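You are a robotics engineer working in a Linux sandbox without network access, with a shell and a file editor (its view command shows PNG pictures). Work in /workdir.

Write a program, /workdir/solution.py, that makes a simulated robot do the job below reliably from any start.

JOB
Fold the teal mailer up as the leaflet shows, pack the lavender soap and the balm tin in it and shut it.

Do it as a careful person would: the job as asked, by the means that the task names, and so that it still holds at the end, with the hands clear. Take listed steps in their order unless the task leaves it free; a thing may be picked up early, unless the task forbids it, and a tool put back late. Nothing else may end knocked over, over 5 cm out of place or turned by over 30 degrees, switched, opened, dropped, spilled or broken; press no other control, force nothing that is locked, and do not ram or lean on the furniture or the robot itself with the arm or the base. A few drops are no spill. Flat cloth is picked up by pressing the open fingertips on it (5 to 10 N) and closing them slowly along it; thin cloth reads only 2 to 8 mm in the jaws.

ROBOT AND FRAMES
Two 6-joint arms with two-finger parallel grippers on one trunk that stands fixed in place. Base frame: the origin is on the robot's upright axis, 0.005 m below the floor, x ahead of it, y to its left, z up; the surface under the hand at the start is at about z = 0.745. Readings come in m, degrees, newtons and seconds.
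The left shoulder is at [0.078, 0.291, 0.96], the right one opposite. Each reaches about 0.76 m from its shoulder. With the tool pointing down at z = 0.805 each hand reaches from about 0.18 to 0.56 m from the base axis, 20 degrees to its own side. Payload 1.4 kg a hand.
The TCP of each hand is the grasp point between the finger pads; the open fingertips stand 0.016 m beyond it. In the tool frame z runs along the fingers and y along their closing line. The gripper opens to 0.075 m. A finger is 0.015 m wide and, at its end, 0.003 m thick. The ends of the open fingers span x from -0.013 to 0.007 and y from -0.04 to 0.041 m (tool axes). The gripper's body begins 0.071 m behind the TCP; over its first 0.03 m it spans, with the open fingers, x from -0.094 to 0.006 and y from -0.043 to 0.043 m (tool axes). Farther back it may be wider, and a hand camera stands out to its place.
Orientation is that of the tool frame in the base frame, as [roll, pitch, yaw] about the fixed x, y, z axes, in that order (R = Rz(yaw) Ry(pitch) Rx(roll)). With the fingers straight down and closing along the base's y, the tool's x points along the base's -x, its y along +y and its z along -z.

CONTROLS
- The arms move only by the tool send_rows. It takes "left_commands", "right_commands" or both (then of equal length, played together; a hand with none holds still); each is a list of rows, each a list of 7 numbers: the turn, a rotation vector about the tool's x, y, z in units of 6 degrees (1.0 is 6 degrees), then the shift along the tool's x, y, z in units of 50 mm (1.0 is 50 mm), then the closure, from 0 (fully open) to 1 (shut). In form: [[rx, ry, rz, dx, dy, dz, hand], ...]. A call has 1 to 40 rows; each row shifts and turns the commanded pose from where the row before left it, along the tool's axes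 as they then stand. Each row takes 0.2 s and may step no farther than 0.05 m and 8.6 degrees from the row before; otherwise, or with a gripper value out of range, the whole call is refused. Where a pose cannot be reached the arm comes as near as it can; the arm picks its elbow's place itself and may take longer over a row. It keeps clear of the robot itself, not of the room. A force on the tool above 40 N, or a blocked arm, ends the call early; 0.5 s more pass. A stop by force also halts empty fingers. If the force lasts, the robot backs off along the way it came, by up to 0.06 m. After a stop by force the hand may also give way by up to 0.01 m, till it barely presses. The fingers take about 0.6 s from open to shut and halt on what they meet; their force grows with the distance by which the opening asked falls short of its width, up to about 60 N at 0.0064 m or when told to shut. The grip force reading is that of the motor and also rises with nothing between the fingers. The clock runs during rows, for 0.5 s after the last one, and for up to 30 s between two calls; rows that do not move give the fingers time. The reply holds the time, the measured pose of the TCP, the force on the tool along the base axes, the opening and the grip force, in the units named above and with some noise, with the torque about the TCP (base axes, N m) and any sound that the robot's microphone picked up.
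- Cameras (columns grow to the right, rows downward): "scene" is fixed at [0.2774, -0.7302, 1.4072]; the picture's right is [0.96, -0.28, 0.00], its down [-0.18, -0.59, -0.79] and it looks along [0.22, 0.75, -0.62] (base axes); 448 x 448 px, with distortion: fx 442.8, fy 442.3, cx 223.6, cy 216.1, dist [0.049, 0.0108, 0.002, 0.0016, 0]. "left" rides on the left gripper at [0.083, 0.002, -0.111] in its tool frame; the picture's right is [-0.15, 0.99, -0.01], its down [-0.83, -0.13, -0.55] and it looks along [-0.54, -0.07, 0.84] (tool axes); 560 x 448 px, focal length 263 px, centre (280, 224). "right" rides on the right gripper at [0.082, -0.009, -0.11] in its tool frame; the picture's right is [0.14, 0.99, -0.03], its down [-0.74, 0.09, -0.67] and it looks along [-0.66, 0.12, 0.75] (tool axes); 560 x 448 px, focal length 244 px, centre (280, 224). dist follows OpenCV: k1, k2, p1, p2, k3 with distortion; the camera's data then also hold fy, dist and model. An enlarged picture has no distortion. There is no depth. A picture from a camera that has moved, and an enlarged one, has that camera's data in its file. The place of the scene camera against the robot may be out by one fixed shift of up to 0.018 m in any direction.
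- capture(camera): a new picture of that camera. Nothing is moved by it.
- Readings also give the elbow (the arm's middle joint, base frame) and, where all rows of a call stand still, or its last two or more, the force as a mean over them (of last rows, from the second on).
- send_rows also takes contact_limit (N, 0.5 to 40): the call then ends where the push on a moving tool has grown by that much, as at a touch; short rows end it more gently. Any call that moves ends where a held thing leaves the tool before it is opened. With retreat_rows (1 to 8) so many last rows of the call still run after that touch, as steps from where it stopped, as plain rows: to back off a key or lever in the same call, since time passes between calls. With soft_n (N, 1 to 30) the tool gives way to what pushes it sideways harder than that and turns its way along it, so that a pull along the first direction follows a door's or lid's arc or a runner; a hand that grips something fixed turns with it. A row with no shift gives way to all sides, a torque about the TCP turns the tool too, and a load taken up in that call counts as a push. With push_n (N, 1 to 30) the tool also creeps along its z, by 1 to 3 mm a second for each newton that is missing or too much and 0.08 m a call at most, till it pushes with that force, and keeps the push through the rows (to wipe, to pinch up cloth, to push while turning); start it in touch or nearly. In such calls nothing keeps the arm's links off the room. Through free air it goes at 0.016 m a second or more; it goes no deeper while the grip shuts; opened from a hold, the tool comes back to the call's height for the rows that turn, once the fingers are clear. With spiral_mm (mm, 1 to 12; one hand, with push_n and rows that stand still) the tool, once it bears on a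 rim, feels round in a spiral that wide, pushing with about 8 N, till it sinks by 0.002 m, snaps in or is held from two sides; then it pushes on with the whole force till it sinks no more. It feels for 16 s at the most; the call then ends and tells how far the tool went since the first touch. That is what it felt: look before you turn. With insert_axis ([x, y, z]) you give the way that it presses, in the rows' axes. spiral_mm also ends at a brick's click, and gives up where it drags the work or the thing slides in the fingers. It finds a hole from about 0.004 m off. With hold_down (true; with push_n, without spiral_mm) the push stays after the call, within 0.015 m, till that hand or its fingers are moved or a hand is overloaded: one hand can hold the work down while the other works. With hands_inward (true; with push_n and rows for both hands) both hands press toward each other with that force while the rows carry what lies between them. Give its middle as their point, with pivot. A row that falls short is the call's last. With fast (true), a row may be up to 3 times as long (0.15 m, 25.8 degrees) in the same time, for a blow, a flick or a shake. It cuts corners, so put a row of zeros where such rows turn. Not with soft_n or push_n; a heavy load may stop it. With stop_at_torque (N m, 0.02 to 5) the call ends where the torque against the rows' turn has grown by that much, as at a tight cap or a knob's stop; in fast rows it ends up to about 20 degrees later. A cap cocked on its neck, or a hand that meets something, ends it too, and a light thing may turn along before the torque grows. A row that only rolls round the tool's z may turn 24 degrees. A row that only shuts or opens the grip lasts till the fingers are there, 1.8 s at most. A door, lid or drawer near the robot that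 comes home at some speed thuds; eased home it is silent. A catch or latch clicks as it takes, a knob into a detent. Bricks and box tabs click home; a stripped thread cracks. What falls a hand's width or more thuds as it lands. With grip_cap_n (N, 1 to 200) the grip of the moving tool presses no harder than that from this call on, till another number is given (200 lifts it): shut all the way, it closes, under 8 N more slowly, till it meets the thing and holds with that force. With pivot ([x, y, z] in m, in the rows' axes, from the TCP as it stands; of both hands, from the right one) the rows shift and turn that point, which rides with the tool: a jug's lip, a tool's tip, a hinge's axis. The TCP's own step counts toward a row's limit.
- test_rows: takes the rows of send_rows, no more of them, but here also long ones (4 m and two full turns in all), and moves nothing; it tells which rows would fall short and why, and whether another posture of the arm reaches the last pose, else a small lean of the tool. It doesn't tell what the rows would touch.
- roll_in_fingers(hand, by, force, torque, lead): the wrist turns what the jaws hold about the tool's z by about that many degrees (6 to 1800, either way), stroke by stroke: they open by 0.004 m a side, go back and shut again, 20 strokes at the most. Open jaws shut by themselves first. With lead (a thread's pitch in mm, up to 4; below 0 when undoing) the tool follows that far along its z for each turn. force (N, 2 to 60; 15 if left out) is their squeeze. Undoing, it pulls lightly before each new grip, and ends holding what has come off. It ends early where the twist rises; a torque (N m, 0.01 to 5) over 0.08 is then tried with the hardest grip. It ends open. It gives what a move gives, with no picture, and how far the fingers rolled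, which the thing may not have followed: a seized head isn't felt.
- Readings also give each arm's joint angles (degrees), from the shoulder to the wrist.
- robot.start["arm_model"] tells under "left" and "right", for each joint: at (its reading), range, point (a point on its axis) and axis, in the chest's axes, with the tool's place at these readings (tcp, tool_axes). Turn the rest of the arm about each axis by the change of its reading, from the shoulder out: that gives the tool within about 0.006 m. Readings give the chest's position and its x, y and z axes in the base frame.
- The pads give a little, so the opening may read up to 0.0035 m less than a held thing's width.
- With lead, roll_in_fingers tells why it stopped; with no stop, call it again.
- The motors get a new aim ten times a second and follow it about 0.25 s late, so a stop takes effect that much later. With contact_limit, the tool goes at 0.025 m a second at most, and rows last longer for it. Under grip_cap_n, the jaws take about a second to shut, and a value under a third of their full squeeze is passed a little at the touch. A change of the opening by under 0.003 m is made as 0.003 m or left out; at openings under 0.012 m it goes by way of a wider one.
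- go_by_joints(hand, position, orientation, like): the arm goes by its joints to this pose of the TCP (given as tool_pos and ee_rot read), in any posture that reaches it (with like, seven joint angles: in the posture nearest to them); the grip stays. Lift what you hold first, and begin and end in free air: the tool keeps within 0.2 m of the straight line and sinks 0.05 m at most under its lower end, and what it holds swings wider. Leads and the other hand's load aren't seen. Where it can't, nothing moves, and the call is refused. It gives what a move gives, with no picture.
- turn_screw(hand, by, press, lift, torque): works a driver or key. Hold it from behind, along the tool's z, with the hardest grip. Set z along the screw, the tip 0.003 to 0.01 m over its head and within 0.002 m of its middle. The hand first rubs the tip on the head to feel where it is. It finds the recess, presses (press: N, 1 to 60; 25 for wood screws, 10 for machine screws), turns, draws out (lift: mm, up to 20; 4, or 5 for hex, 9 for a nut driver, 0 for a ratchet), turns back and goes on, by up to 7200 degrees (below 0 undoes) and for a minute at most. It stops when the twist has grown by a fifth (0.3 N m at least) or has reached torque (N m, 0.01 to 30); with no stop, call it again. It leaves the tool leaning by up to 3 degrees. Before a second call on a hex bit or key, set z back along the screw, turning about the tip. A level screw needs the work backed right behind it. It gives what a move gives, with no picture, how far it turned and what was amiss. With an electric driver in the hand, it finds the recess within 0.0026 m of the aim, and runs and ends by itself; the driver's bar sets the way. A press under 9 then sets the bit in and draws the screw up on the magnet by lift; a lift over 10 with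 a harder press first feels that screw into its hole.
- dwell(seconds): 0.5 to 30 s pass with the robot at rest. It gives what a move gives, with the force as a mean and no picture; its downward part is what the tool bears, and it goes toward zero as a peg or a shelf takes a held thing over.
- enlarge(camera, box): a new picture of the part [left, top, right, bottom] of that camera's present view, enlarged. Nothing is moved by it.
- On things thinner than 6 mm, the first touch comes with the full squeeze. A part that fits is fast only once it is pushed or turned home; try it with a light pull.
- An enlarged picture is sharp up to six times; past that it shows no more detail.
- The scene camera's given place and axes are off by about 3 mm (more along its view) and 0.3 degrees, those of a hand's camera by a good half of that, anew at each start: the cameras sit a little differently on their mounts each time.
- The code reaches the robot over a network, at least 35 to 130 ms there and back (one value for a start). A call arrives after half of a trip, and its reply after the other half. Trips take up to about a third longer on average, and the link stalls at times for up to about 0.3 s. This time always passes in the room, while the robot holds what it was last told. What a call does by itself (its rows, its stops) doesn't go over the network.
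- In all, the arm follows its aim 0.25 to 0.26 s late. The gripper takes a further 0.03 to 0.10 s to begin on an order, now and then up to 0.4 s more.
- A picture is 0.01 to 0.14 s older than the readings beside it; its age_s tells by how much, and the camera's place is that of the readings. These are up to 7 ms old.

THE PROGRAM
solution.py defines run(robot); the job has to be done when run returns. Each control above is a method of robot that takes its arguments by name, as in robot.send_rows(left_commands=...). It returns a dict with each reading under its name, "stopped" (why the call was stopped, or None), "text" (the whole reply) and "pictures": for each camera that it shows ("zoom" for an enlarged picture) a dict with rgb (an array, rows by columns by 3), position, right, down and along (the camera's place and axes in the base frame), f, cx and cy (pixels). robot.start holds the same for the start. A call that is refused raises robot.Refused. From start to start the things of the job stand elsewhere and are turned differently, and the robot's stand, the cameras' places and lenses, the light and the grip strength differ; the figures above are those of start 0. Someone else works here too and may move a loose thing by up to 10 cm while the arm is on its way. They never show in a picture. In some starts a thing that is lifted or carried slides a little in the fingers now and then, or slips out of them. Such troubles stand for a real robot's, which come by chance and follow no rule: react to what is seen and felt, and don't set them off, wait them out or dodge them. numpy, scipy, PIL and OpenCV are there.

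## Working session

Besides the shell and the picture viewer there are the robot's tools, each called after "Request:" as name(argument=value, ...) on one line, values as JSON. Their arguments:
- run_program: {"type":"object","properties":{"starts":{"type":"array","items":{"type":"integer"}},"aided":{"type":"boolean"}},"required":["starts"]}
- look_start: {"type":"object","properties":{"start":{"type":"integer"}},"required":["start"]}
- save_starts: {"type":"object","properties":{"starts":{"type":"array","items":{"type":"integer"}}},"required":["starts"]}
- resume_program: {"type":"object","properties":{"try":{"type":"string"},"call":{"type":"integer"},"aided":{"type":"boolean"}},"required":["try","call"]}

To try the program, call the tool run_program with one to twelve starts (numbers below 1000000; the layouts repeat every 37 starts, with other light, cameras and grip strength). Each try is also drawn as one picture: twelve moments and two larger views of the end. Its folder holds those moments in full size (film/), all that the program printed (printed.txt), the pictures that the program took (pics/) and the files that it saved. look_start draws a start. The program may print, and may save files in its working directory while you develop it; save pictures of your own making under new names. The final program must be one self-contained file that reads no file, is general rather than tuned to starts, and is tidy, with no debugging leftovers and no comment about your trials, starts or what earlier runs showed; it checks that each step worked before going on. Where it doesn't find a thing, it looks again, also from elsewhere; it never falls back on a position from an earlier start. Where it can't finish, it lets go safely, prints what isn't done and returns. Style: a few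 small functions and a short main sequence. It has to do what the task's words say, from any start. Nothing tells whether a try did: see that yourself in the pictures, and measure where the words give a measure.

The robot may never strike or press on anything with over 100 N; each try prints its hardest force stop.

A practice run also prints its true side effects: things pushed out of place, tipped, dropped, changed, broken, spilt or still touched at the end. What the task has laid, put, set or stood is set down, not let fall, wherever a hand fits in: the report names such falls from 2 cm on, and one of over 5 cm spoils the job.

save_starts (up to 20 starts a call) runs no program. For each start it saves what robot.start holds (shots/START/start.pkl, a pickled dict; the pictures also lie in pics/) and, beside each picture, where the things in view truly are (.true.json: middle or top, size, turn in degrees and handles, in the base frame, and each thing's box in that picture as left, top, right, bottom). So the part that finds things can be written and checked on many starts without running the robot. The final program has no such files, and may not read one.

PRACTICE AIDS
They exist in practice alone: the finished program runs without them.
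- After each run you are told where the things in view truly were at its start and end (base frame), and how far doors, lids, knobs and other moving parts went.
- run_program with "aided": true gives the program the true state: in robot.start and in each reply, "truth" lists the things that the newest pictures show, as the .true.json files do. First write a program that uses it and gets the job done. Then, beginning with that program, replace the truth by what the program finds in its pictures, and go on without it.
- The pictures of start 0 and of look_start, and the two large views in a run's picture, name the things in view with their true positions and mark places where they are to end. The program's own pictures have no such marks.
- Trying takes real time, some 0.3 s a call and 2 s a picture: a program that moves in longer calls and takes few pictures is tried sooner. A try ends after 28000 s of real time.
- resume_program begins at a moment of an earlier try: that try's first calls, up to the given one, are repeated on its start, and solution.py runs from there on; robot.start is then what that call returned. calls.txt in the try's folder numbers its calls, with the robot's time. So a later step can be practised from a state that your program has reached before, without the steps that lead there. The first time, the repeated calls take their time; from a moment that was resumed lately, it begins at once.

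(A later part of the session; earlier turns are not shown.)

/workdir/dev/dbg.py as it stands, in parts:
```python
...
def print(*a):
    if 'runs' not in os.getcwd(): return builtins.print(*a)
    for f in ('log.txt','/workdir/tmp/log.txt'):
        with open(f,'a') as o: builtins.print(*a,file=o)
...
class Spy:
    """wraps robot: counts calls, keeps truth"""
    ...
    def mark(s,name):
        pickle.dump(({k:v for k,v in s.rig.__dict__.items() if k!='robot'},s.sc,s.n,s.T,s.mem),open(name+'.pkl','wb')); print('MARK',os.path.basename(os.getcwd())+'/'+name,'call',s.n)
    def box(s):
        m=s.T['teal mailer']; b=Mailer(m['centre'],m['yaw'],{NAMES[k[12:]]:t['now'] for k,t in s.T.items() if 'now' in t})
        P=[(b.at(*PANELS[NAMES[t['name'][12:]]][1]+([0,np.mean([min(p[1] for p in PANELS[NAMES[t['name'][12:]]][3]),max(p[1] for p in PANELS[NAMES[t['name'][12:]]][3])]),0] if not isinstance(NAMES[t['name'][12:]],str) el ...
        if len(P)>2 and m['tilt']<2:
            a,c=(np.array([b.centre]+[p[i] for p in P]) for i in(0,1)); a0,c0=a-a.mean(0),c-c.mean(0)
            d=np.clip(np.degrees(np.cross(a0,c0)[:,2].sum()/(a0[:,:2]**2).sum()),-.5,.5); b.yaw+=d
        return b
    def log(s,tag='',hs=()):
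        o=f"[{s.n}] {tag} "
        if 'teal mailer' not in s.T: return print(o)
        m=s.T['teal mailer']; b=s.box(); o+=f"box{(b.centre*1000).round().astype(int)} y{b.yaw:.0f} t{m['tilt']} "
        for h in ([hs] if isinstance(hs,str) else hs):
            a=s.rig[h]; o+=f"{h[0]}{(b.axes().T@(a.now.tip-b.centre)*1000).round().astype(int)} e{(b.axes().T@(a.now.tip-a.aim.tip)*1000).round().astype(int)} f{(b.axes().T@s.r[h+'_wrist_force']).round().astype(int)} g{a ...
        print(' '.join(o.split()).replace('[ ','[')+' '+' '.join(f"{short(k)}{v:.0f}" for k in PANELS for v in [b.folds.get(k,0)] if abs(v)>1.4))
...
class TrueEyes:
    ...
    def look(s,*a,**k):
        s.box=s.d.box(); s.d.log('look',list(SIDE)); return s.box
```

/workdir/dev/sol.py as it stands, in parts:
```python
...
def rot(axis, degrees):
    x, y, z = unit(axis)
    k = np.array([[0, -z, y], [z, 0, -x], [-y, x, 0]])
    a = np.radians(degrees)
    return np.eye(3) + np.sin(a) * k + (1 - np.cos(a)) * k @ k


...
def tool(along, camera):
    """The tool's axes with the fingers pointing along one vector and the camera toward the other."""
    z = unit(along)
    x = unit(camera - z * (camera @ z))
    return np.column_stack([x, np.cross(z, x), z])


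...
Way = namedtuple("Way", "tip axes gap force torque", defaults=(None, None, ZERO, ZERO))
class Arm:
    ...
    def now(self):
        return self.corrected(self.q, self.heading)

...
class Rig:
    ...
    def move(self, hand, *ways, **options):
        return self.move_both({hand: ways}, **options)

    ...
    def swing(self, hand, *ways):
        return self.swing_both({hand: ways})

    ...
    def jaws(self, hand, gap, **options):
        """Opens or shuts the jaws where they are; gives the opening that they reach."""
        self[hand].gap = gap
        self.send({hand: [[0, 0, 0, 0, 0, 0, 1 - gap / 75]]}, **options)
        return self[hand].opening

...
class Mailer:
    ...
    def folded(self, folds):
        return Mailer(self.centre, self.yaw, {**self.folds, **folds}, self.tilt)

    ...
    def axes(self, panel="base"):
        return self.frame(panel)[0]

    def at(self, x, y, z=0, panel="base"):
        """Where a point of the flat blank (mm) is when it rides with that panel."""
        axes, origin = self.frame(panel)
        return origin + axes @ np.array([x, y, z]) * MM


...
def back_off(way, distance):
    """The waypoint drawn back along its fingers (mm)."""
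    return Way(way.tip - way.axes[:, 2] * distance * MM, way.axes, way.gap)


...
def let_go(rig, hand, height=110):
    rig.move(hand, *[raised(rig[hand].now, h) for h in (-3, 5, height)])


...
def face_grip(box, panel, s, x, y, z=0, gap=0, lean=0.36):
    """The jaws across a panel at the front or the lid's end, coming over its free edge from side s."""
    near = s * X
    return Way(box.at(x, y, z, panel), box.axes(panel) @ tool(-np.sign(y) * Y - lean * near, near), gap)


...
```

View /workdir/tmp/sheet0.png

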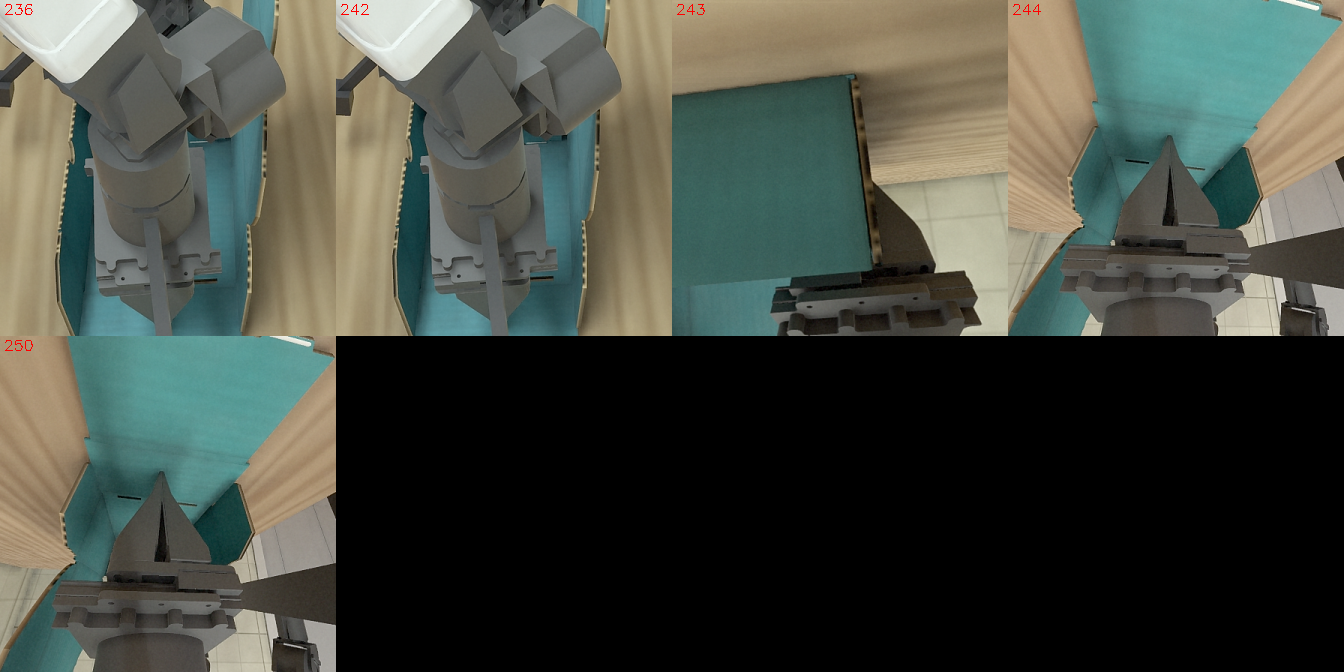

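```bash
cd /workdir; tail -16 runs/052_start0/calls.txt | cut -c1-220; cat > solution.py <<'E'
import sys; sys.path.insert(0,'/workdir/dev')
from dbg import *
def run(robot):
    d=Spy(robot,'052_start0/b'); rig=d.rig; eyes=TrueEyes(d); box=eyes.box; s=-1; h='left'; o='right'; d.verbose=True
    W=lambda y,z,lean,f=0,g=13: Way(box.at(-85.3,y,z),box.axes()@rot(X,lean)@tool(-Z,-Y),g,-f*Z)
    rig.jaws(h,0,grip_cap_n=60); print(d.r['text'][-200:]); rig.jaws(h,0)
    rig.move(h,*[W(35,8,45,28,0)]*20,step=2)
    rig.move(h,W(35,16,45,0,0)); rig.jaws(h,25)
    rig.move(h,W(35,28,45,0,25),step=2)
    rig.jaws(h,60); d.mark('a')
    rig.move(h,W(35,100,45,0,60)); 
    rig.move(h,Way(box.at(-90,0,85),box.axes()@tool(-Z-.2*X,X-Y))); 
    im=d.enlarge(camera='left',box=[140,60,420,340])['pictures']['zoom']; cv2.imwrite('/workdir/tmp/sheet0.png',im['rgb'][...,::-1])
E
```

```text
235 524.6 s send_rows
236 524.7 s enlarge
237 527.8 s send_rows
238 530.2 s send_rows
239 532.5 s send_rows
240 534.8 s send_rows
241 537.0 s send_rows
242 537.1 s enlarge
243 537.2 s capture
244 537.4 s capture
245 538.3 s send_rows
246 539.1 s send_rows
247 543.8 s send_rows
248 544.6 s send_rows
249 545.6 s send_rows
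250 545.8 s capture
```

Request:
resume_program(try="052_start0", call=247, aided=true)

```text
start 0: the program ran to its end; ended at 556 s after 10 calls; force stops 2, the hardest at 42 N; side effects: gift left inner is still touched; picture: runs/053_start0/film.png
truly, at the start (base frame, m): teal mailer middle [0.424, 0.087, 0.747], turned 111.0 degrees; lavender soap middle [0.304, -0.266, 0.756], turned 176.0 degrees; teal mailer inside top [0.421, 0.086, 0.748], turned 111.0 degrees; balm tin middle [0.436, 0.391, 0.754], turned -72.0 degrees; teal mailer right back ear middle [0.304, 0.159, 0.747], turned to 0.0 degrees (shut 90.0, open 0.0); teal mailer right lid wing middle [0.224, 0.119, 0.747], turned to 0.0 degrees (shut 90.0, open 0.0); teal mailer right outer wall middle [0.382, 0.201, 0.747], turned to -0.0 degrees (shut 90.0, open 0.0); teal mailer right wall top middle [0.369, 0.234, 0.747], turned to 0.0 degrees (shut 90.0, open 0.0); teal mailer back wall middle [0.341, 0.056, 0.747], turned to -0.0 degrees (shut 90.0, open 0.0); teal mailer left lid wing middle [0.295, -0.07, 0.747], turned to 0.0 degrees (shut 90.0, open 0.0); teal mailer right inner wall middle [0.357, 0.267, 0.747], turned to 0.0 degrees (shut 90.0, open 0.0); teal mailer lid middle [0.259, 0.025, 0.747], turned to -0.0 degrees (shut 90.0, open 0.0); teal mailer tuck flap middle [0.181, -0.005, 0.747], turned to -0.0 degrees (shut 90.0, open 0.0); teal mailer left back ear middle [0.381, -0.047, 0.747], turned to 0.0 degrees (shut 90.0, open 0.0); teal mailer right front ear middle [0.468, 0.221, 0.747], turned to -0.0 degrees (shut 90.0, open 0.0); teal mailer front wall middle [0.507, 0.119, 0.747], turned to 0.0 degrees (shut 90.0, open 0.0)
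truly, at the end (base frame, m): teal mailer middle [0.385, -0.009, 0.747], turned -103.0 degrees; lavender soap middle [0.475, -0.416, 0.756], turned 143.0 degrees; teal mailer inside top [0.389, -0.01, 0.748], turned -103.0 degrees; teal mailer right outer wall middle [0.359, -0.127, 0.747], turned to 0.0 degrees (shut 90.0, open 0.0); teal mailer right wall top middle [0.351, -0.162, 0.747], turned to 1.1 degrees (shut 90.0, open 0.0); teal mailer left inner wall middle [0.408, 0.094, 0.812], turned to 72.4 degrees (shut 90.0, open 0.0); teal mailer right inner wall middle [0.344, -0.196, 0.748], turned to 1.0 degrees (shut 90.0, open 0.0); teal mailer left front ear middle [0.363, 0.092, 0.784], turned to 69.9 degrees (shut 90.0, open 0.0); teal mailer left wall top middle [0.414, 0.123, 0.796], turned to 39.8 degrees (shut 90.0, open 0.0); teal mailer left outer wall middle [0.409, 0.1, 0.77], turned to 44.9 degrees (shut 90.0, open 0.0); teal mailer right back ear middle [0.429, -0.131, 0.775], turned to -1.1 degrees (shut 90.0, open 0.0); teal mailer left back ear middle [0.452, 0.074, 0.784], turned to 65.8 degrees (shut 90.0, open 0.0); teal mailer right front ear middle [0.297, -0.102, 0.777], turned to -0.8 degrees (shut 90.0, open 0.0); teal mailer left lid wing middle [0.506, 0.068, 0.858], turned to 0.3 degrees (shut 90.0, open 0.0); teal mailer front wall middle [0.321, 0.005, 0.778], turned to 72.8 degrees (shut 90.0, open 0.0); teal mailer back wall middle [0.453, -0.024, 0.777], turned to 67.6 degrees (shut 90.0, open 0.0)
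truly, parts that move: teal mailer right back ear turns from 90 (shut) to 0 (open) degrees: 0 at the start, -1.1 to 0 on the way, -1.1 at the end; teal mailer right lid wing turns from 90 (shut) to 0 (open) degrees: 0 at the start, 0 to 1.4 on the way, 1.4 at the end; teal mailer right outer wall turns from 90 (shut) to 0 (open) degrees: -0 at the start, -0.4 to 1.1 on the way, 0 at the end; teal mailer right wall top turns from 90 (shut) to 0 (open) degrees: 0 at the start, 0 to 1.5 on the way, 1.1 at the end; teal mailer back wall turns from 90 (shut) to 0 (open) degrees: -0 at the start, -0 to 82.5 on the way, 67.6 at the end; teal mailer left lid wing turns from 90 (shut) to 0 (open) degrees: 0 at the start, 0 to 0.4 on the way, 0.3 at the end; teal mailer right inner wall turns from 90 (shut) to 0 (open) degrees: 0 at the start, 0 to 1.1 on the way, 1 at the end; teal mailer lid turns from 90 (shut) to 0 (open) degrees: -0 at the start, -0 to 0.6 on the way, 0.6 at the end
```

```bash
cd /workdir; cat tmp/log.txt
```

```text
   # 248 {'stopped': 'stopped in row 1 (left hand): the force on the tool passed its limit at 42 N (the readings are from after the stop); the commanded pose is now the measured one'}
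[248] . box[384 -12 747] y-103 t0 l[-84 30 16] e[1 0 8] f[2 1 4] g8.7 F82 B82 fe-90 be-90 o-90 t-70 i-110
0]]
stops so far: 2, the hardest at 42 N
stopped in row 1 (left hand): the force on the tool passed its limit at 42 N (the readings are from after the stop); the commanded pose is now the measured one
[249] . box[384 -12 747] y-103 t0 l[-84 31 18] e[1 1 1] f[2 0 6] g8.7 F82 B82 fe-90 be-90 o-90 t-70 i-110
   # 250 {'stopped': 'stopped in row 7 (left hand): the force on the tool passed its limit at 42 N (the readings are from after the stop); the commanded pose is now the measured one'}
[250] . box[384 -12 747] y-103 t0 l[-83 30 17] e[2 -5 9] f[0 -3 5] g8.4 F82 B82 fe-90 be-90 o-90 t-71 i-109
[251] . box[387 -12 747] y-104 t0 l[-84 30 17] e[1 0 1] f[-2 -5 7] g8.4 F82 B82 fe-90 be-90 o-90 t-71 i-109
[252] . box[387 -12 747] y-104 t0 l[-80 31 17] e[5 1 1] f[0 -2 4] g25.5 F82 B82 fe-89 be-89 o-89 t-66 i-101
[253] . box[385 -11 747] y-103 t0 l[-81 27 17] e[3 -7 -11] f[1 1 -2] g25.5 F82 B82 fe-89 be-89 o-89 t-64 i-105
[254] . box[385 -11 747] y-103 t0 l[-81 27 18] e[3 -7 -10] f[0 0 0] g60.6 F82 B82 fe-89 be-89 o-88 t-54 i-98
MARK 053_start0/a call 254
[255] . box[386 -10 747] y-103 t0 l[-79 31 93] e[4 -2 -7] f[1 0 -1] g60.6 F82 B68 fe-73 be-70 o-50 t-40 i-71
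[256] . box[385 -9 747] y-103 t0 l[-87 -3 72] e[-1 -2 -13] f[-1 -2 0] g60.6 F73 B68 fe-70 be-66 o-45 t-40 i-72
```

View /workdir/tmp/sheet0.png

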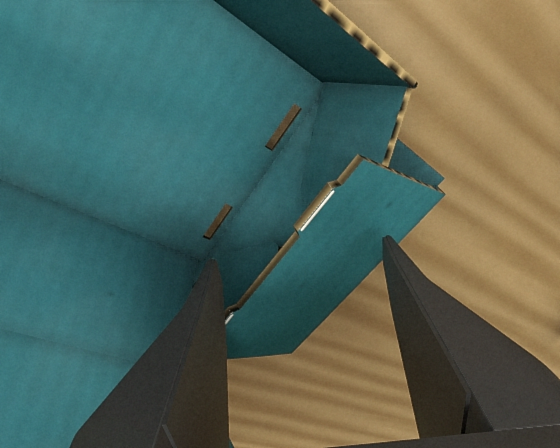

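```bash
cd /workdir
cat > solution.py <<'E'
import sys; sys.path.insert(0,'/workdir/dev')
from dbg import *
def run(robot):
    d=Spy(robot,'053_start0/a'); rig=d.rig; eyes=TrueEyes(d); box=eyes.box; s=-1; h='left'; o='right'
    W=lambda y,z,lean,f=0,g=13: (lambda w:w._replace(torque=np.cross(-w.axes[:,2]*.08,w.force)))(Way(box.at(-85.3,y,z),box.axes()@rot(X,lean)@tool(-Z,-Y),g,-f*Z))
    rig.jaws(h,30); rig.move(h,*[W(30,18,45,10,30)]*3); d.log('',h)
    let_go(rig,o)
    b=eyes.look()
    P=lambda a,z,f=0: face_grip(b.folded({'front':a}),'front',1,20,-108,z,0,.6)._replace(force=b.axes()@[0,f,0])
    rig.swing(o,back_off(P(82,-20),60)); rig.move(o,P(82,-20)); d.verbose=True
    rig.move(o,P(82,-4),P(92,-4,2),step=2)
    rig.move(o,*[P(92,-4,4)]*4,step=2)
    rig.move(o,P(82,-20),back_off(P(82,-20),80))
    b=eyes.look(); B=b.folds['back']
    F=lambda a,x=100,z=0,f=0:Way(b.folded({'back':a}).at(x,160,z,('wing',1)),b.folded({'back':80}).axes('lid')@tool(-X-.6*Y,Y),50,b.axes()@[0,-f,0])
    rig.swing(o,F(B,170)); rig.move(o,F(B))
    rig.move(o,F(B,z=20),F(92,z=25,f=1.5),step=4)
    rig.move(o,*[F(92,z=25,f=2.5)]*4); d.mark('a')
    box=eyes.look()
    rig.jaws(h,13)
    for f in (10,16,22,28):
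        rig.move(h,*[W(31,17,45,f)]*8,step=2)
    rig.jaws(h,0,grip_cap_n=30); print(d.r['text'][-100:]); rig.jaws(h,0); d.mark('b')
    rig.move(h,W(31,20,45,0,0)); rig.jaws(h,40); rig.move(h,W(31,35,45,0,40))
E
```

```text
(no output)
```

Request:
resume_program(try="053_start0", call=254, aided=true)

```text
start 0: the program ran to its end; ended at 592 s after 23 calls; force stops 2, the hardest at 42 N; side effects: gift right back ear is still touched; gift left roll is still touched; picture: runs/054_start0/film.png
truly, at the start (base frame, m): teal mailer middle [0.424, 0.087, 0.747], turned 111.0 degrees; lavender soap middle [0.304, -0.266, 0.756], turned 176.0 degrees; teal mailer inside top [0.421, 0.086, 0.748], turned 111.0 degrees; balm tin middle [0.436, 0.391, 0.754], turned -72.0 degrees; teal mailer right back ear middle [0.304, 0.159, 0.747], turned to 0.0 degrees (shut 90.0, open 0.0); teal mailer right lid wing middle [0.224, 0.119, 0.747], turned to 0.0 degrees (shut 90.0, open 0.0); teal mailer right outer wall middle [0.382, 0.201, 0.747], turned to -0.0 degrees (shut 90.0, open 0.0); teal mailer right wall top middle [0.369, 0.234, 0.747], turned to 0.0 degrees (shut 90.0, open 0.0); teal mailer back wall middle [0.341, 0.056, 0.747], turned to -0.0 degrees (shut 90.0, open 0.0); teal mailer left lid wing middle [0.295, -0.07, 0.747], turned to 0.0 degrees (shut 90.0, open 0.0); teal mailer right inner wall middle [0.357, 0.267, 0.747], turned to 0.0 degrees (shut 90.0, open 0.0); teal mailer lid middle [0.259, 0.025, 0.747], turned to -0.0 degrees (shut 90.0, open 0.0); teal mailer tuck flap middle [0.181, -0.005, 0.747], turned to -0.0 degrees (shut 90.0, open 0.0); teal mailer left back ear middle [0.381, -0.047, 0.747], turned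 to 0.0 degrees (shut 90.0, open 0.0); teal mailer right front ear middle [0.468, 0.221, 0.747], turned to -0.0 degrees (shut 90.0, open 0.0); teal mailer front wall middle [0.507, 0.119, 0.747], turned to 0.0 degrees (shut 90.0, open 0.0)
truly, at the end (base frame, m): teal mailer middle [0.38, -0.005, 0.76], turned -103.0 degrees; lavender soap middle [0.475, -0.416, 0.756], turned 143.0 degrees; teal mailer inside top [0.384, -0.006, 0.762], turned -103.0 degrees; balm tin middle [0.436, 0.391, 0.754], turned -72.0 degrees; teal mailer left inner wall middle [0.399, 0.077, 0.783], turned to 106.4 degrees (shut 90.0, open 0.0); teal mailer left outer wall middle [0.401, 0.085, 0.779], turned to 89.6 degrees (shut 90.0, open 0.0); teal mailer left wall top middle [0.402, 0.087, 0.813], turned to 69.9 degrees (shut 90.0, open 0.0); teal mailer left front ear middle [0.366, 0.09, 0.781], turned to 89.5 degrees (shut 90.0, open 0.0); teal mailer right back ear middle [0.412, -0.119, 0.808], turned to -1.0 degrees (shut 90.0, open 0.0); teal mailer right lid wing middle [0.412, -0.096, 0.895], turned to 1.2 degrees (shut 90.0, open 0.0); teal mailer right outer wall middle [0.354, -0.122, 0.779], turned to -0.3 degrees (shut 90.0, open 0.0); teal mailer right wall top middle [0.346, -0.156, 0.784], turned to 0.9 degrees (shut 90.0, open 0.0); teal mailer back wall middle [0.436, -0.013, 0.793], turned to 91.1 degrees (shut 90.0, open 0.0); teal mailer right inner wall middle [0.338, -0.19, 0.791], turned to 0.9 degrees (shut 90.0, open 0.0); teal mailer left lid wing middle [0.457, 0.098, 0.863], turned to 0.3 degrees (shut 90.0, open 0.0); teal mailer right front ear middle [0.298, -0.093, 0.808], turned to -0.7 degrees (shut 90.0, open 0.0)
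truly, parts that move: teal mailer right back ear turns from 90 (shut) to 0 (open) degrees: 0 at the start, -1.1 to 0 on the way, -1 at the end; teal mailer right lid wing turns from 90 (shut) to 0 (open) degrees: 0 at the start, -1.4 to 9.3 on the way, 1.2 at the end; teal mailer right outer wall turns from 90 (shut) to 0 (open) degrees: -0 at the start, -0.3 to 0.1 on the way, -0.3 at the end; teal mailer right wall top turns from 90 (shut) to 0 (open) degrees: 0 at the start, 0 to 1.3 on the way, 0.9 at the end; teal mailer back wall turns from 90 (shut) to 0 (open) degrees: -0 at the start, -0 to 91.2 on the way, 91.1 at the end; teal mailer left lid wing turns from 90 (shut) to 0 (open) degrees: 0 at the start, 0 to 0.3 on the way, 0.3 at the end; teal mailer right inner wall turns from 90 (shut) to 0 (open) degrees: 0 at the start, 0 to 1.1 on the way, 0.9 at the end; teal mailer lid turns from 90 (shut) to 0 (open) degrees: -0 at the start, -1.8 to 7.9 on the way, 4.6 at the end
```

```bash
cd /workdir; cat tmp/log.txt
```

```text
[256] box[385 -11 747] y-103 t0 l[-80 25 15] e[5 -5 -3] f[0 -3 19] g29.6 F82 B82 fe-89 be-89 o-89 t-71 i-94
[257] look box[385 -11 747] y-103 t0 l[-80 25 15] e[5 -5 -3] f[0 -2 16] g29.6 r[122 4 116] e[-4 4 2] f[0 0 0] g0.0 F82 B82 fe-89 be-89 o-89 t-72 i-93
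   # 260 {'right hand out of reach, approached as far as the arm can': 'row 13 (row 13: the arm would meet the other arm; short by 0.005 m and 1.0 degrees)'}
[260] . box[386 -11 747] y-102 t0 r[22 -62 49] e[3 -2 -3] f[1 -2 0] g0.0 F91 B82 fe-90 be-89 o-89 t-74 i-90
   # 261 {'right hand out of reach, approached as far as the arm can': 'row 1 (row 1: the arm would meet the other arm; short by 0.014 m and 3.0 degrees)'}
[261] . box[386 -11 747] y-102 t0 r[22 -62 49] e[3 -2 -3] f[0 -2 0] g0.0 F91 B82 fe-90 be-89 o-89 t-75 i-89
[262] . box[386 -11 747] y-102 t0 r[66 -117 110] e[5 -22 -6] f[-1 0 0] g0.0 F91 B82 fe-90 be-89 o-89 t-75 i-89
[262] look box[386 -11 747] y-102 t0 l[-79 25 14] e[6 -5 -4] f[0 -1 16] g29.6 r[66 -117 110] e[5 -22 -6] f[-1 0 0] g0.0 F91 B82 fe-90 be-89 o-89 t-75 i-89
[264] . box[386 -11 747] y-102 t0 r[171 68 101] e[1 0 -1] f[0 -1 1] g49.6 F91 B82 L-2 fe-90 be-89 o-89 t-75 i-89
[265] . box[386 -11 747] y-102 t0 r[101 65 99] e[1 -5 -4] f[0 2 -2] g49.6 F91 B82 L-2 fe-90 be-89 o-89 t-75 i-89
[266] . box[385 -11 747] y-103 t0 r[100 34 102] e[1 5 0] f[2 5 0] g49.6 F82 B82 L8 w+9 fe-89 be-89 o-89 t-77 i-88
[267] . box[385 -11 747] y-103 t0 r[97 25 100] e[-2 -4 -2] f[1 2 -1] g49.6 F82 B91 L6 w+3 fe-89 be-90 o-89 t-78 i-87
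MARK 054_start0/a call 267
[267] look box[385 -11 747] y-103 t0 l[-79 25 14] e[6 -5 -4] f[1 -1 14] g29.6 r[97 25 100] e[-2 -4 -2] f[1 2 -1] g49.6 F82 B91 L6 w+3 fe-89 be-90 o-89 t-78 i-87
[268] . box[385 -12 747] y-103 t0 l[-80 25 14] e[6 -5 -4] f[-4 -4 22] g15.1 F82 B91 L6 w+4 fe-92 be-90 o-90 t-71 i-102
[269] . box[385 -12 747] y-103 t0 l[-82 26 14] e[5 -5 -3] f[-4 -5 22] g14.5 F82 B91 L6 w+4 fe-92 be-90 o-90 t-70 i-103
[270] . box[385 -12 747] y-103 t0 l[-82 25 13] e[4 -6 -4] f[-4 -5 26] g14.2 F82 B91 L6 w+4 fe-92 be-90 o-90 t-70 i-104
[271] . box[385 -12 747] y-103 t0 l[-83 21 9] e[3 -10 -8] f[-2 -5 29] g13.9 F82 B91 L6 w+4 fe-92 be-90 o-90 t-70 i-104
[272] . box[385 -12 747] y-103 t0 l[-84 18 5] e[2 -13 -12] f[-2 -4 32] g13.9 F82 B91 L6 w+4 fe-91 be-90 o-90 t-70 i-104
[273] . box[385 -12 747] y-103 t0 l[-84 18 5] e[2 -12 -12] f[-4 -6 36] g13.0 F82 B91 L5 w+4 fe-91 be-90 o-90 t-70 i-106
1.0, 0.0, 0.0005], [0.0, 1.0, -0.0001], [-0.0005, 0.0001, 1.0]]
stops so far: 3, the hardest at 42 N
[274] . box[385 -12 747] y-103 t0 l[-84 18 5] e[2 -12 -12] f[-4 -7 35] g12.8 F82 B91 L5 w+5 fe-91 be-90 o-90 t-70 i-106
MARK 054_start0/b call 274
[275] . box[385 -12 747] y-103 t0 l[-83 24 12] e[3 -7 -8] f[-1 -3 19] g12.5 F82 B91 L5 w+5 fe-91 be-90 o-90 t-69 i-107
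[276] . box[384 -10 760] y-103 t9 l[-81 24 0] e[4 -8 -7] f[1 1 17] g40.0 F82 B91 L5 fe-90 be-90 o-90 t-70 i-106
[277] . box[381 -5 760] y-103 t9 l[-80 23 1] e[1 -12 -21] f[1 3 5] g40.0 F82 B91 L5 fe-90 be-90 o-90 t-70 i-106
```

```bash
cd /workdir; cat > solution.py <<'E'
import sys; sys.path.insert(0,'/workdir/dev')
from dbg import *
def run(robot):
    d=Spy(robot,'054_start0/a'); rig=d.rig; eyes=TrueEyes(d); box=eyes.box; s=-1; h='left'; o='right'; d.verbose=True
    W=lambda y,z,lean,f=0,g=13: (lambda w:w._replace(torque=np.cross(-w.axes[:,2]*.08,w.force)))(Way(box.at(-85.3,y,z),box.axes()@rot(X,lean)@tool(-Z,-Y),g,-f*Z))
    rig.jaws(h,16); rig.move(h,W(28,28,40,0,16),step=3); rig.jaws(h,0,grip_cap_n=20); rig.jaws(h,0)
    rig.move(h,rig[h].now._replace(force=-8*Z))
    rig.move(o,Way(rig[o].now.tip+.025*box.axes()@Y)); rig.move(o,back_off(rig[o].aim,90))
    b=eyes.look()
    P=lambda a,z,f=0: face_grip(b.folded({'front':a}),'front',1,25,-108,z,0,1)._replace(force=b.axes()@[0,f,0])
    rig.swing(o,back_off(P(82,-20),60)); rig.move(o,P(82,-20))
    rig.move(o,P(82,-4),P(92,-4,2),step=2)
    for f in (4,7,10):
        if d.box().folds['front']<89: rig.move(o,*[P(92,-4,f)]*6,step=2)
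    rig.move(o,P(92,-4,1))
    d.mark('a'); box=eyes.look()
    for f in (10,16,22):
        rig.move(h,*[W(33,17,45,f,0)]*8,step=2)
    rig.jaws(h,12)
    for f in (10,16,22):
        rig.move(h,*[W(33,17,45,f,12)]*8,step=2)
    rig.jaws(h,0,grip_cap_n=30); print(d.r['text'][-100:]); rig.jaws(h,0); d.mark('b')
    rig.move(h,W(31,25,45,0,0)); rig.jaws(h,40); rig.move(h,W(31,35,45,0,40))
E
```

```text
(no output)
```

Request:
resume_program(try="054_start0", call=267, aided=true)

```text
start 0: the program ran to its end; ended at 616 s after 23 calls; force stops 0; side effects: gift left roll is still touched; picture: runs/055_start0/film.png
truly, at the start (base frame, m): teal mailer middle [0.424, 0.087, 0.747], turned 111.0 degrees; lavender soap middle [0.304, -0.266, 0.756], turned 176.0 degrees; teal mailer inside top [0.421, 0.086, 0.748], turned 111.0 degrees; balm tin middle [0.436, 0.391, 0.754], turned -72.0 degrees; teal mailer right back ear middle [0.304, 0.159, 0.747], turned to 0.0 degrees (shut 90.0, open 0.0); teal mailer right lid wing middle [0.224, 0.119, 0.747], turned to 0.0 degrees (shut 90.0, open 0.0); teal mailer right outer wall middle [0.382, 0.201, 0.747], turned to -0.0 degrees (shut 90.0, open 0.0); teal mailer right wall top middle [0.369, 0.234, 0.747], turned to 0.0 degrees (shut 90.0, open 0.0); teal mailer back wall middle [0.341, 0.056, 0.747], turned to -0.0 degrees (shut 90.0, open 0.0); teal mailer left lid wing middle [0.295, -0.07, 0.747], turned to 0.0 degrees (shut 90.0, open 0.0); teal mailer right inner wall middle [0.357, 0.267, 0.747], turned to 0.0 degrees (shut 90.0, open 0.0); teal mailer lid middle [0.259, 0.025, 0.747], turned to -0.0 degrees (shut 90.0, open 0.0); teal mailer tuck flap middle [0.181, -0.005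, 0.747], turned to -0.0 degrees (shut 90.0, open 0.0); teal mailer left back ear middle [0.381, -0.047, 0.747], turned to 0.0 degrees (shut 90.0, open 0.0); teal mailer right front ear middle [0.468, 0.221, 0.747], turned to -0.0 degrees (shut 90.0, open 0.0); teal mailer front wall middle [0.507, 0.119, 0.747], turned to 0.0 degrees (shut 90.0, open 0.0)
truly, at the end (base frame, m): teal mailer middle [0.381, 0.007, 0.747], turned -100.0 degrees; lavender soap middle [0.475, -0.416, 0.756], turned 143.0 degrees; teal mailer inside top [0.385, 0.007, 0.748], turned -100.0 degrees; balm tin middle [0.436, 0.391, 0.754], turned -72.0 degrees; teal mailer left inner wall middle [0.395, 0.088, 0.78], turned to 90.2 degrees (shut 90.0, open 0.0); teal mailer left outer wall middle [0.397, 0.095, 0.78], turned to 89.6 degrees (shut 90.0, open 0.0); teal mailer left back ear middle [0.428, 0.086, 0.779], turned to 89.5 degrees (shut 90.0, open 0.0); teal mailer left front ear middle [0.366, 0.097, 0.778], turned to 89.5 degrees (shut 90.0, open 0.0); teal mailer left wall top middle [0.396, 0.091, 0.812], turned to 89.2 degrees (shut 90.0, open 0.0); teal mailer front wall middle [0.326, 0.017, 0.779], turned to 91.2 degrees (shut 90.0, open 0.0); teal mailer right front ear middle [0.306, -0.091, 0.778], turned to -0.7 degrees (shut 90.0, open 0.0); teal mailer back wall middle [0.438, -0.003, 0.78], turned to 88.3 degrees (shut 90.0, open 0.0); teal mailer right outer wall middle [0.36, -0.112, 0.747], turned to 0.7 degrees (shut 90.0, open 0.0); teal mailer left lid wing middle [0.457, 0.096, 0.867], turned to 0.2 degrees (shut 90.0, open 0.0); teal mailer lid middle [0.439, -0.003, 0.867], turned to 1.2 degrees (shut 90.0, open 0.0); teal mailer right wall top middle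 [0.353, -0.147, 0.748], turned to 0.7 degrees (shut 90.0, open 0.0)
truly, parts that move: teal mailer right back ear turns from 90 (shut) to 0 (open) degrees: 0 at the start, -1.1 to 0 on the way, -1.1 at the end; teal mailer right lid wing turns from 90 (shut) to 0 (open) degrees: 0 at the start, -1.4 to 9.3 on the way, 1.5 at the end; teal mailer right outer wall turns from 90 (shut) to 0 (open) degrees: -0 at the start, -0.2 to 0.7 on the way, 0.7 at the end; teal mailer right wall top turns from 90 (shut) to 0 (open) degrees: 0 at the start, 0 to 1.3 on the way, 0.7 at the end; teal mailer back wall turns from 90 (shut) to 0 (open) degrees: -0 at the start, -0 to 91.2 on the way, 88.3 at the end; teal mailer left lid wing turns from 90 (shut) to 0 (open) degrees: 0 at the start, 0 to 0.3 on the way, 0.2 at the end; teal mailer right inner wall turns from 90 (shut) to 0 (open) degrees: 0 at the start, 0 to 1.1 on the way, 1 at the end; teal mailer lid turns from 90 (shut) to 0 (open) degrees: -0 at the start, -1.8 to 7.9 on the way, 1.2 at the end
```

```bash
cd /workdir; cat tmp/log.txt
```

```text
[268] . box[385 -12 747] y-103 t0 l[-80 26 14] e[6 -4 -4] f[-4 -3 20] g18.0 F82 B91 L6 w+4 fe-92 be-90 o-90 t-74 i-96
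   # 269 {'stopped': 'stopped in row 4 (left hand): the held thing left the tool; the commanded pose is now the measured one'}
[269] . box[380 -6 747] y-103 t0 l[-82 23 11] e[0 -11 -17] f[0 1 1] g15.7 F82 B91 L2 w+2 fe-90 be-90 o-90 t-70 i-104
[270] . box[378 -8 747] y-103 t0 l[-85 23 11] e[0 0 0] f[-1 0 0] g9.0 F82 B90 w+2 fe-90 be-90 o-90 t-69 i-111
[271] . box[378 -8 747] y-103 t0 l[-85 23 11] e[0 0 0] f[0 -1 1] g9.0 F82 B90 w+2 fe-90 be-90 o-90 t-69 i-111
[272] . box[378 -8 747] y-103 t0 l[-84 22 10] e[1 -1 -1] f[0 1 4] g9.0 F82 B90 w+2 fe-90 be-90 o-90 t-69 i-111
[273] . box[378 -8 747] y-103 t0 r[97 56 100] e[0 0 2] f[-1 -1 2] g49.6 F82 B89 w+2 fe-90 be-90 o-90 t-69 i-111
[274] . box[378 -8 747] y-103 t0 r[174 72 143] e[0 6 -2] f[0 0 -2] g49.6 F82 B89 w+2 fe-90 be-90 o-90 t-69 i-111
[274] look box[378 -8 747] y-103 t0 l[-84 22 10] e[1 -2 -2] f[-1 0 8] g9.0 r[174 72 143] e[0 6 -2] f[0 0 -2] g49.6 F82 B89 w+2 fe-90 be-90 o-90 t-69 i-111
[275] . box[378 -8 747] y-103 t0 r[68 -90 89] e[1 -1 -2] f[-1 2 0] g0.0 F82 B89 w+2 fe-90 be-90 o-90 t-69 i-111
[276] . box[378 -8 747] y-103 t0 r[29 -84 45] e[3 0 -3] f[0 0 1] g0.0 F82 B89 w+2 fe-90 be-90 o-90 t-69 i-111
[277] . box[379 -8 747] y-102 t0 r[28 -64 50] e[4 -4 -2] f[3 -5 3] g0.0 F91 B89 w+2 fe-90 be-90 o-90 t-69 i-111
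[278] . box[379 -8 747] y-102 t0 r[28 -65 50] e[4 -4 -1] f[2 -2 3] g0.0 F91 B89 w+2 fe-90 be-90 o-90 t-69 i-111
MARK 055_start0/a call 278
[278] look box[379 -8 747] y-102 t0 l[-84 22 10] e[0 -2 -2] f[0 0 7] g9.0 r[28 -65 50] e[4 -4 -1] f[2 -2 3] g0.0 F91 B89 w+2 fe-90 be-90 o-90 t-69 i-111
[279] . box[381 -7 751] y-102 t4 l[-84 21 11] e[0 -11 -2] f[0 -3 16] g9.0 F91 B89 w+2 fe-90 be-90 o-90 t-69 i-111
[280] . box[381 -7 751] y-102 t4 l[-84 20 11] e[0 -12 -2] f[1 -1 22] g9.0 F91 B89 w+2 fe-90 be-90 o-90 t-70 i-110
[281] . box[381 -7 751] y-102 t4 l[-85 17 8] e[-1 -14 -5] f[0 -1 26] g9.0 F91 B89 w+2 fe-90 be-90 o-90 t-72 i-108
   # 282 {'heard': 'click, click'}
[282] . box[380 -8 747] y-103 t0 l[-85 22 10] e[1 -9 -7] f[1 1 18] g11.9 F91 B88 w+2 fe-90 be-90 o-90 t-89 i-91
[283] . box[380 -8 747] y-103 t0 l[-83 27 14] e[2 -4 -3] f[0 -1 10] g11.9 F91 B88 w+2 fe-90 be-90 o-90 t-89 i-91
[284] . box[380 -8 747] y-103 t0 l[-83 26 13] e[3 -5 -4] f[0 0 13] g11.9 F91 B88 w+2 fe-90 be-90 o-90 t-89 i-91
[285] . box[380 -8 747] y-103 t0 l[-83 24 11] e[2 -7 -6] f[0 1 18] g11.9 F91 B88 w+2 fe-90 be-90 o-90 t-90 i-90
[286] . box[380 -8 747] y-103 t0 l[-84 24 11] e[1 -7 -6] f[1 0 20] g8.7 F91 B88 w+2 fe-90 be-90 o-90 t-90 i-90
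1.0, 0.0, 0.0002], [0.0, 1.0, 0.0001], [-0.0002, -0.0001, 1.0]]
stops so far: 3, the hardest at 42 N
[287] . box[380 -8 747] y-103 t0 l[-84 24 11] e[1 -7 -6] f[0 -1 20] g8.7 F91 B88 w+2 fe-90 be-90 o-90 t-90 i-90
MARK 055_start0/b call 287
[288] . box[380 -8 747] y-102 t0 l[-84 27 13] e[1 -3 -12] f[0 2 6] g8.7 F91 B88 w+2 fe-90 be-90 o-90 t-90 i-90
[289] . box[384 2 751] y-100 t3 l[-72 26 9] e[1 -5 -12] f[2 3 8] g39.7 F91 B88 w+2 fe-90 be-90 o-90 t-90 i-90
[290] . box[381 7 747] y-100 t0 l[-74 19 12] e[-5 -16 -23] f[1 0 -2] g39.7 F91 B88 w+2 fe-90 be-90 o-90 t-89 i-90
```

```bash
cd /workdir
grep -l lower_tip runs/*/solution.py; for r in 035 036 037 041; do echo == $r; cat runs/${r}_start0/solution.py | tail -n +3; done; cat runs/037_start0/log.txt | cut -c1-200; cat runs/041_start0/log.txt | cut -c1-200; git --version
```

```text
== 035
def run(robot):
    d=Spy(robot,'034_start0/b'); rig=d.rig; eyes=TrueEyes(d); d.verbose=True
    raise_back(rig,eyes,'right'); d.mark('a'); d.snap()
== 036
def run(robot):
    d=Spy(robot,'035_start0/a'); rig=d.rig; eyes=TrueEyes(d); d.verbose=True
    hand='right'; box=eyes.box; x=-25
    def grip(back,lid,gap=0,down=0): return face_grip(box.folded({'back':back,'lid':lid,'tuck':0}),'tuck',x,250,0,gap,0.84)._replace(force=-down*Z)
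    g=grip(0,25,75); out=g._replace(tip=g.tip+box.axes()@Y*70*MM)
    rig.swing(hand,raised(out,40)); rig.move(hand,out,g,step=12); rig.jaws(hand,0); d.snap()
    rig.move(hand,*[grip(b,25-b/6) for b in range(5,50,5)],step=12)
    rig.move(hand,*[grip(b,25-b/6,0,(b-45)/12) for b in range(50,96,5)],step=12); d.snap()
    o=OTHER[hand]; rig.move(o,raised(rig[o].now,-3),raised(rig[o].now,5),back_off(rig[o].now,110)); rig.swing(o,parked(o,box))
    for b in range(100,160,10): rig.move(hand,grip(b,9-(b-95)*.7,0,5),step=8)
    d.snap()
    rig.move(hand,grip(125,-15,0,3),grip(100,-10,0,2),grip(78,-5),step=10); d.snap(); d.mark('a')
== 037
def run(robot):
    d=Spy(robot,'034_start0/a'); rig=d.rig; eyes=TrueEyes(d)
    raise_front(rig,eyes,'left'); d.mark('a'); d.verbose=True
    raise_back(rig,eyes,'right'); d.mark('b')
    hand='right'; o='left'; box=eyes.box
    def grip(back,lid,gap=0,push=0):
        b=box.folded({'back':back,'lid':lid,'tuck':0}); w=face_grip(b,'lid',42,212,0,gap,0.9); f=b.axes('back')@[0,-.7,1]*push
        return w._replace(force=f,torque=np.cross(b.at(0,121.4,0,'back')-w.tip,f))
    def both(seq):
        ws=[grip(b,l,0,p) for b,l,p in seq]
        rig.move_both({hand:ws,o:[face_grip(box.folded({'front':np.interp(q[0],[70,120],[72,50])}),'front',-28,-91)._replace(force=-w.force*[.6,.6,0]-4*Z) for q,w in zip(seq,ws)]},step=10)
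    g=grip(0,25,75); out=g._replace(tip=g.tip+box.axes()@[40,85,0]*MM)
    rig.swing(hand,raised(out,40)); rig.move(hand,raised(out,8),raised(g,8),step=12); rig.move(hand,g._replace(gap=20)); rig.jaws(hand,0,grip_cap_n=50); d.snap()
    both([(10,20,1),(20,15,3),(30,10,4)])
    both([(45,8,4),(60,5,4)])
    both([(75,0,4),(90,0,4)]); d.snap()
    for b in range(105,160,15): both([(b,100-b,6)])
    d.snap()
    both([(125,-30,3),(100,-20,1),(78,-15,0)]); d.snap(); d.mark('c')
== 041
def run(robot):
    d=Spy(robot,'037_start0/a'); rig=d.rig; eyes=TrueEyes(d)
    mb=Rig.move_both
    def spy(self,paths,**k):
        big=len(paths)==2 and len(paths['left'])>5; d.verbose=big; d.chunk=5 if big else 40; r=mb(self,paths,**k); d.verbose=False; d.chunk=40; return r
    Rig.move_both=spy
    raise_back(rig,eyes,'right'); d.mark('a'); Rig.move_both=mb
    hold_front(rig,eyes,'right'); d.mark('b')
    for e in ('front ear','back ear'):
        fold_ear(rig,eyes,'left',(e,-1)); eyes.look()
    d.mark('c'); box=eyes.box; s=-1
    rig.move('left',raised(rig['left'].aim,60))
    pry(rig,'left',rig['right'].aim._replace(force=-10*Z),box.at(s*160,-10),box.at(s*223.5,-10),55,9); eyes.look(); d.snap(); d.mark('d')
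[107] look box[372 74 747] y164 t0 l[85 -96 92] e[0 -1 1] f[0 0 0] g0.0 r[-22 0 1] e[6 0 1] f[-1 0 8] g0.0 
[116] look box[372 74 747] y164 t0 l[-28 -126 59] e[0 -3 0] f[-1 0 -1] g0.0 r[-17 3 -5] e[11 3 -5] f[0 8 27] g0.0 F15
[125] look box[371 45 747] y-169 t0 l[-24 -66 35] e[-4 3 2] f[-1 1 0] g2.6 r[140 325 200] e[2 1 0] f[-1 -1 0] g74.5 F71
MARK 037_start0/a call 125
[126] . box[373 44 747] y-168 t0 r[-17 296 64] e[2 0 -5] f[3 0 0] g44.7 F71
[127] . box[373 44 747] y-168 t0 r[-14 296 5] e[4 -1 -4] f[0 0 0] g20.6 F71
[128] . box[373 44 747] y-168 t0 r[-21 297 8] e[-2 0 0] f[0 0 -1] g7.5 F71
[129] . box[373 44 747] y-168 t0 r[-18 295 7] e[1 -1 -1] f[-3 0 0] g0.0 F71
[130] . box[373 44 747] y-168 t0 r[-16 297 8] e[2 0 -1] f[0 0 0] g0.0 F71
[131] . box[373 44 747] y-168 t0 r[-17 297 -4] e[2 1 -3] f[-1 -1 2] g0.0 F71
[132] . box[373 44 747] y-168 t0 l[-23 -67 34] e[-4 3 1] f[-1 -2 5] g2.6 r[-18 289 -4] e[0 1 -2] f[-1 6 4] g0.0 F71
[133] . box[372 46 747] y-167 t0 r[-20 272 82] e[-1 30 -35] f[0 7 1] g0.0 F71 B9 L14 T7
[134] . box[372 46 747] y-167 t0 r[-20 240 117] e[-2 -1 0] f[3 7 4] g0.0 F71 L42 T7
[135] . box[372 46 747] y-167 t0 r[-19 268 135] e[0 6 -3] f[1 0 -1] g0.0 F72 L13
[135] look box[372 46 747] y-167 t0 l[-24 -66 34] e[-3 2 1] f[-1 -2 4] g2.6 r[-19 268 135] e[0 6 -3] f[1 0 -1] g0.0 F72 L13
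MARK 037_start0/b call 135
[136] . box[372 46 747] y-167 t0 r[86 288 71] e[4 -1 -8] f[-1 1 -1] g74.5 F72 L13
[137] . box[372 46 747] y-167 t0 r[44 202 43] e[1 -1 -3] f[0 1 1] g74.5 F72 L14
[138] . box[372 46 747] y-167 t0 r[43 203 34] e[1 0 -4] f[1 1 1] g62.6 F71 L15
[139] . box[372 45 747] y-167 t0 r[42 202 35] e[0 -1 -3] f[0 1 1] g2.0 F71 L24
[141] . box[377 51 760] y-168 t13 l[-22 -64 21] e[-1 -1 1] f[2 -3 7] g2.6 r[42 185 86] e[-4 -2 9] f[0 6 1] g2.3 F85 B3 L22 o+2 o-2
[142] . box[376 54 758] y-169 t12 l[-22 -63 23] e[-1 -2 1] f[2 -5 8] g2.6 r[42 145 125] e[-2 10 -2] f[-2 7 1] g2.3 F84 B15 L41 o+2 o-2
[143] . box[375 52 748] y-170 t1 l[-23 -70 32] e[-2 -2 3] f[0 -4 6] g2.6 r[41 69 155] e[-3 5 0] f[-2 5 5] g2.3 F64 B75 L15
[145] . box[375 52 748] y-169 t1 l[-23 -73 29] e[-1 -2 2] f[2 -7 9] g2.6 r[41 19 152] e[-4 -12 1] f[-4 4 5] g2.3 F56 B111 L-14
[146] . box[375 52 748] y-169 t0 l[-22 -77 26] e[-1 -3 1] f[1 -8 8] g2.6 r[41 5 145] e[-5 -9 1] f[-4 3 6] g2.3 F50 B124 L-27
[147] . box[375 52 747] y-169 t0 l[-23 -78 27] e[-1 -3 0] f[1 -4 8] g2.6 r[40 -5 137] e[-6 -7 2] f[-1 2 9] g2.3 F49 B136 L-38
[148] . box[374 52 747] y-169 t0 l[-24 -78 26] e[-1 -4 -1] f[1 -3 6] g2.6 r[39 -9 133] e[-6 -1 11] f[-1 0 13] g2.3 F49 B139 L-40 be+-5 be--5
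[150] . box[377 48 748] y-168 t1 l[-24 -69 32] e[-2 -1 1] f[3 -1 5] g2.6 r[40 116 145] e[-7 4 2] f[-3 -1 0] g2.0 F68 B72 L-10 be--5
MARK 037_start0/c call 151
[135] look box[372 46 747] y-167 t0 l[-24 -66 34] e[-3 2 1] f[-1 -1 3] g2.6 r[-19 256 148] e[-1 6 0] f[1 0 0] g0.0 F72 L16
[140] . box[376 50 757] y-168 t10 l[-24 -65 25] e[-1 0 2] f[3 -4 5] g2.6 r[40 187 79] e[-6 89 -62] f[-2 5 0] g2.3 F82 B3 L24 o-2
[141] . box[376 56 760] y-168 t13 l[-23 -63 21] e[-2 -4 2] f[2 -6 8] g2.6 r[42 168 108] e[-5 64 -30] f[0 10 2] g2.3 F86 B8 L29 o+2 o-2
[142] . box[373 62 758] y-169 t12 l[-23 -63 24] e[-1 -10 2] f[-2 -5 8] g2.6 r[39 145 127] e[-4 34 -13] f[-1 10 2] g2.6 F84 B15 L40 o+2
[143] . box[372 60 747] y-169 t0 l[-24 -68 34] e[-1 -14 1] f[1 -5 10] g2.6 r[38 84 156] e[-3 -26 5] f[-2 6 5] g2.6 F68 B74 L6 T-2
[144] . box[372 61 747] y-169 t0 l[-24 -72 30] e[-1 -19 -3] f[2 -7 13] g2.6 r[37 39 159] e[-5 -72 8] f[-2 5 4] g2.6 F59 B92 L5 T-2
[145] . box[373 57 747] y-169 t0 l[-23 -77 27] e[0 -19 -5] f[2 -5 10] g2.6 r[37 -18 141] e[-6 -124 -9] f[-3 4 3] g2.3 F52 B129 L-21 T-2
   # 146 {'right hand out of reach, approached as far as the arm can': 'row 5 (row 5: the arm would meet the other arm; short by 0.009 m and 2.0 degrees)'}
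[146] . box[373 57 747] y-169 t0 l[-23 -76 27] e[0 -19 -5] f[3 -7 10] g2.6 r[38 -33 130] e[-4 -140 -21] f[-2 2 10] g2.3 F52 B138 L-25 T-2 be+-3 be--3
[147] . box[373 52 747] y-169 t0 l[-25 -77 28] e[-1 -15 -5] f[2 -4 5] g2.6 r[36 1 150] e[-5 -101 0] f[-2 -2 4] g2.3 F52 B116 L-11
[148] . box[374 52 747] y-169 t0 l[-24 -75 30] e[-1 -12 -3] f[2 -3 4] g2.6 r[37 46 160] e[-5 -55 9] f[-1 -2 0] g2.3 F57 B93
[149] . box[375 47 748] y-168 t1 l[-24 -68 32] e[0 -1 1] f[2 -2 5] g2.6 r[37 88 156] e[-8 -8 7] f[-2 -1 0] g2.3 F69 B77
[150] . box[375 47 748] y-168 t1 l[-24 -67 33] e[0 0 1] f[2 -2 5] g2.6 r[37 98 154] e[-8 2 5] f[-2 -1 0] g2.3 F72 B74
[159] look box[378 22 747] y-126 t0 l[-180 -225 200] e[0 1 0] f[1 0 -1] g74.5 r[308 122 199] e[1 -3 -1] f[1 -2 -1] g75.1 F70 B64
MARK 041_start0/a call 159
[163] look box[389 -9 747] y-92 t0 l[-306 -99 200] e[0 0 0] f[1 0 -2] g74.5 r[29 -73 35] e[1 0 -2] f[0 1 3] g2.3 F70 B62
MARK 041_start0/b call 163
[166] look box[389 -9 747] y-92 t0 l[-170 -41 35] e[-1 0 -4] f[-1 0 -1] g0.0 r[29 -74 34] e[1 -1 -2] f[1 0 7] g2.3 F70 B62 fe-68
[169] look box[388 -9 747] y-92 t0 l[-170 48 39] e[-2 2 -1] f[-1 -1 0] g0.0 r[29 -73 34] e[1 -1 -2] f[1 1 6] g2.3 F70 B58 fe-67 be-66
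MARK 041_start0/c call 169
[178] look box[388 -9 747] y-91 t0 l[-217 -8 72] e[-3 1 -1] f[1 3 0] g0.0 r[28 -74 34] e[0 -2 -2] f[3 0 9] g2.3 F70 B58 fe-67 be-66 i-16
MARK 041_start0/d call 179bash: git: command not found
```

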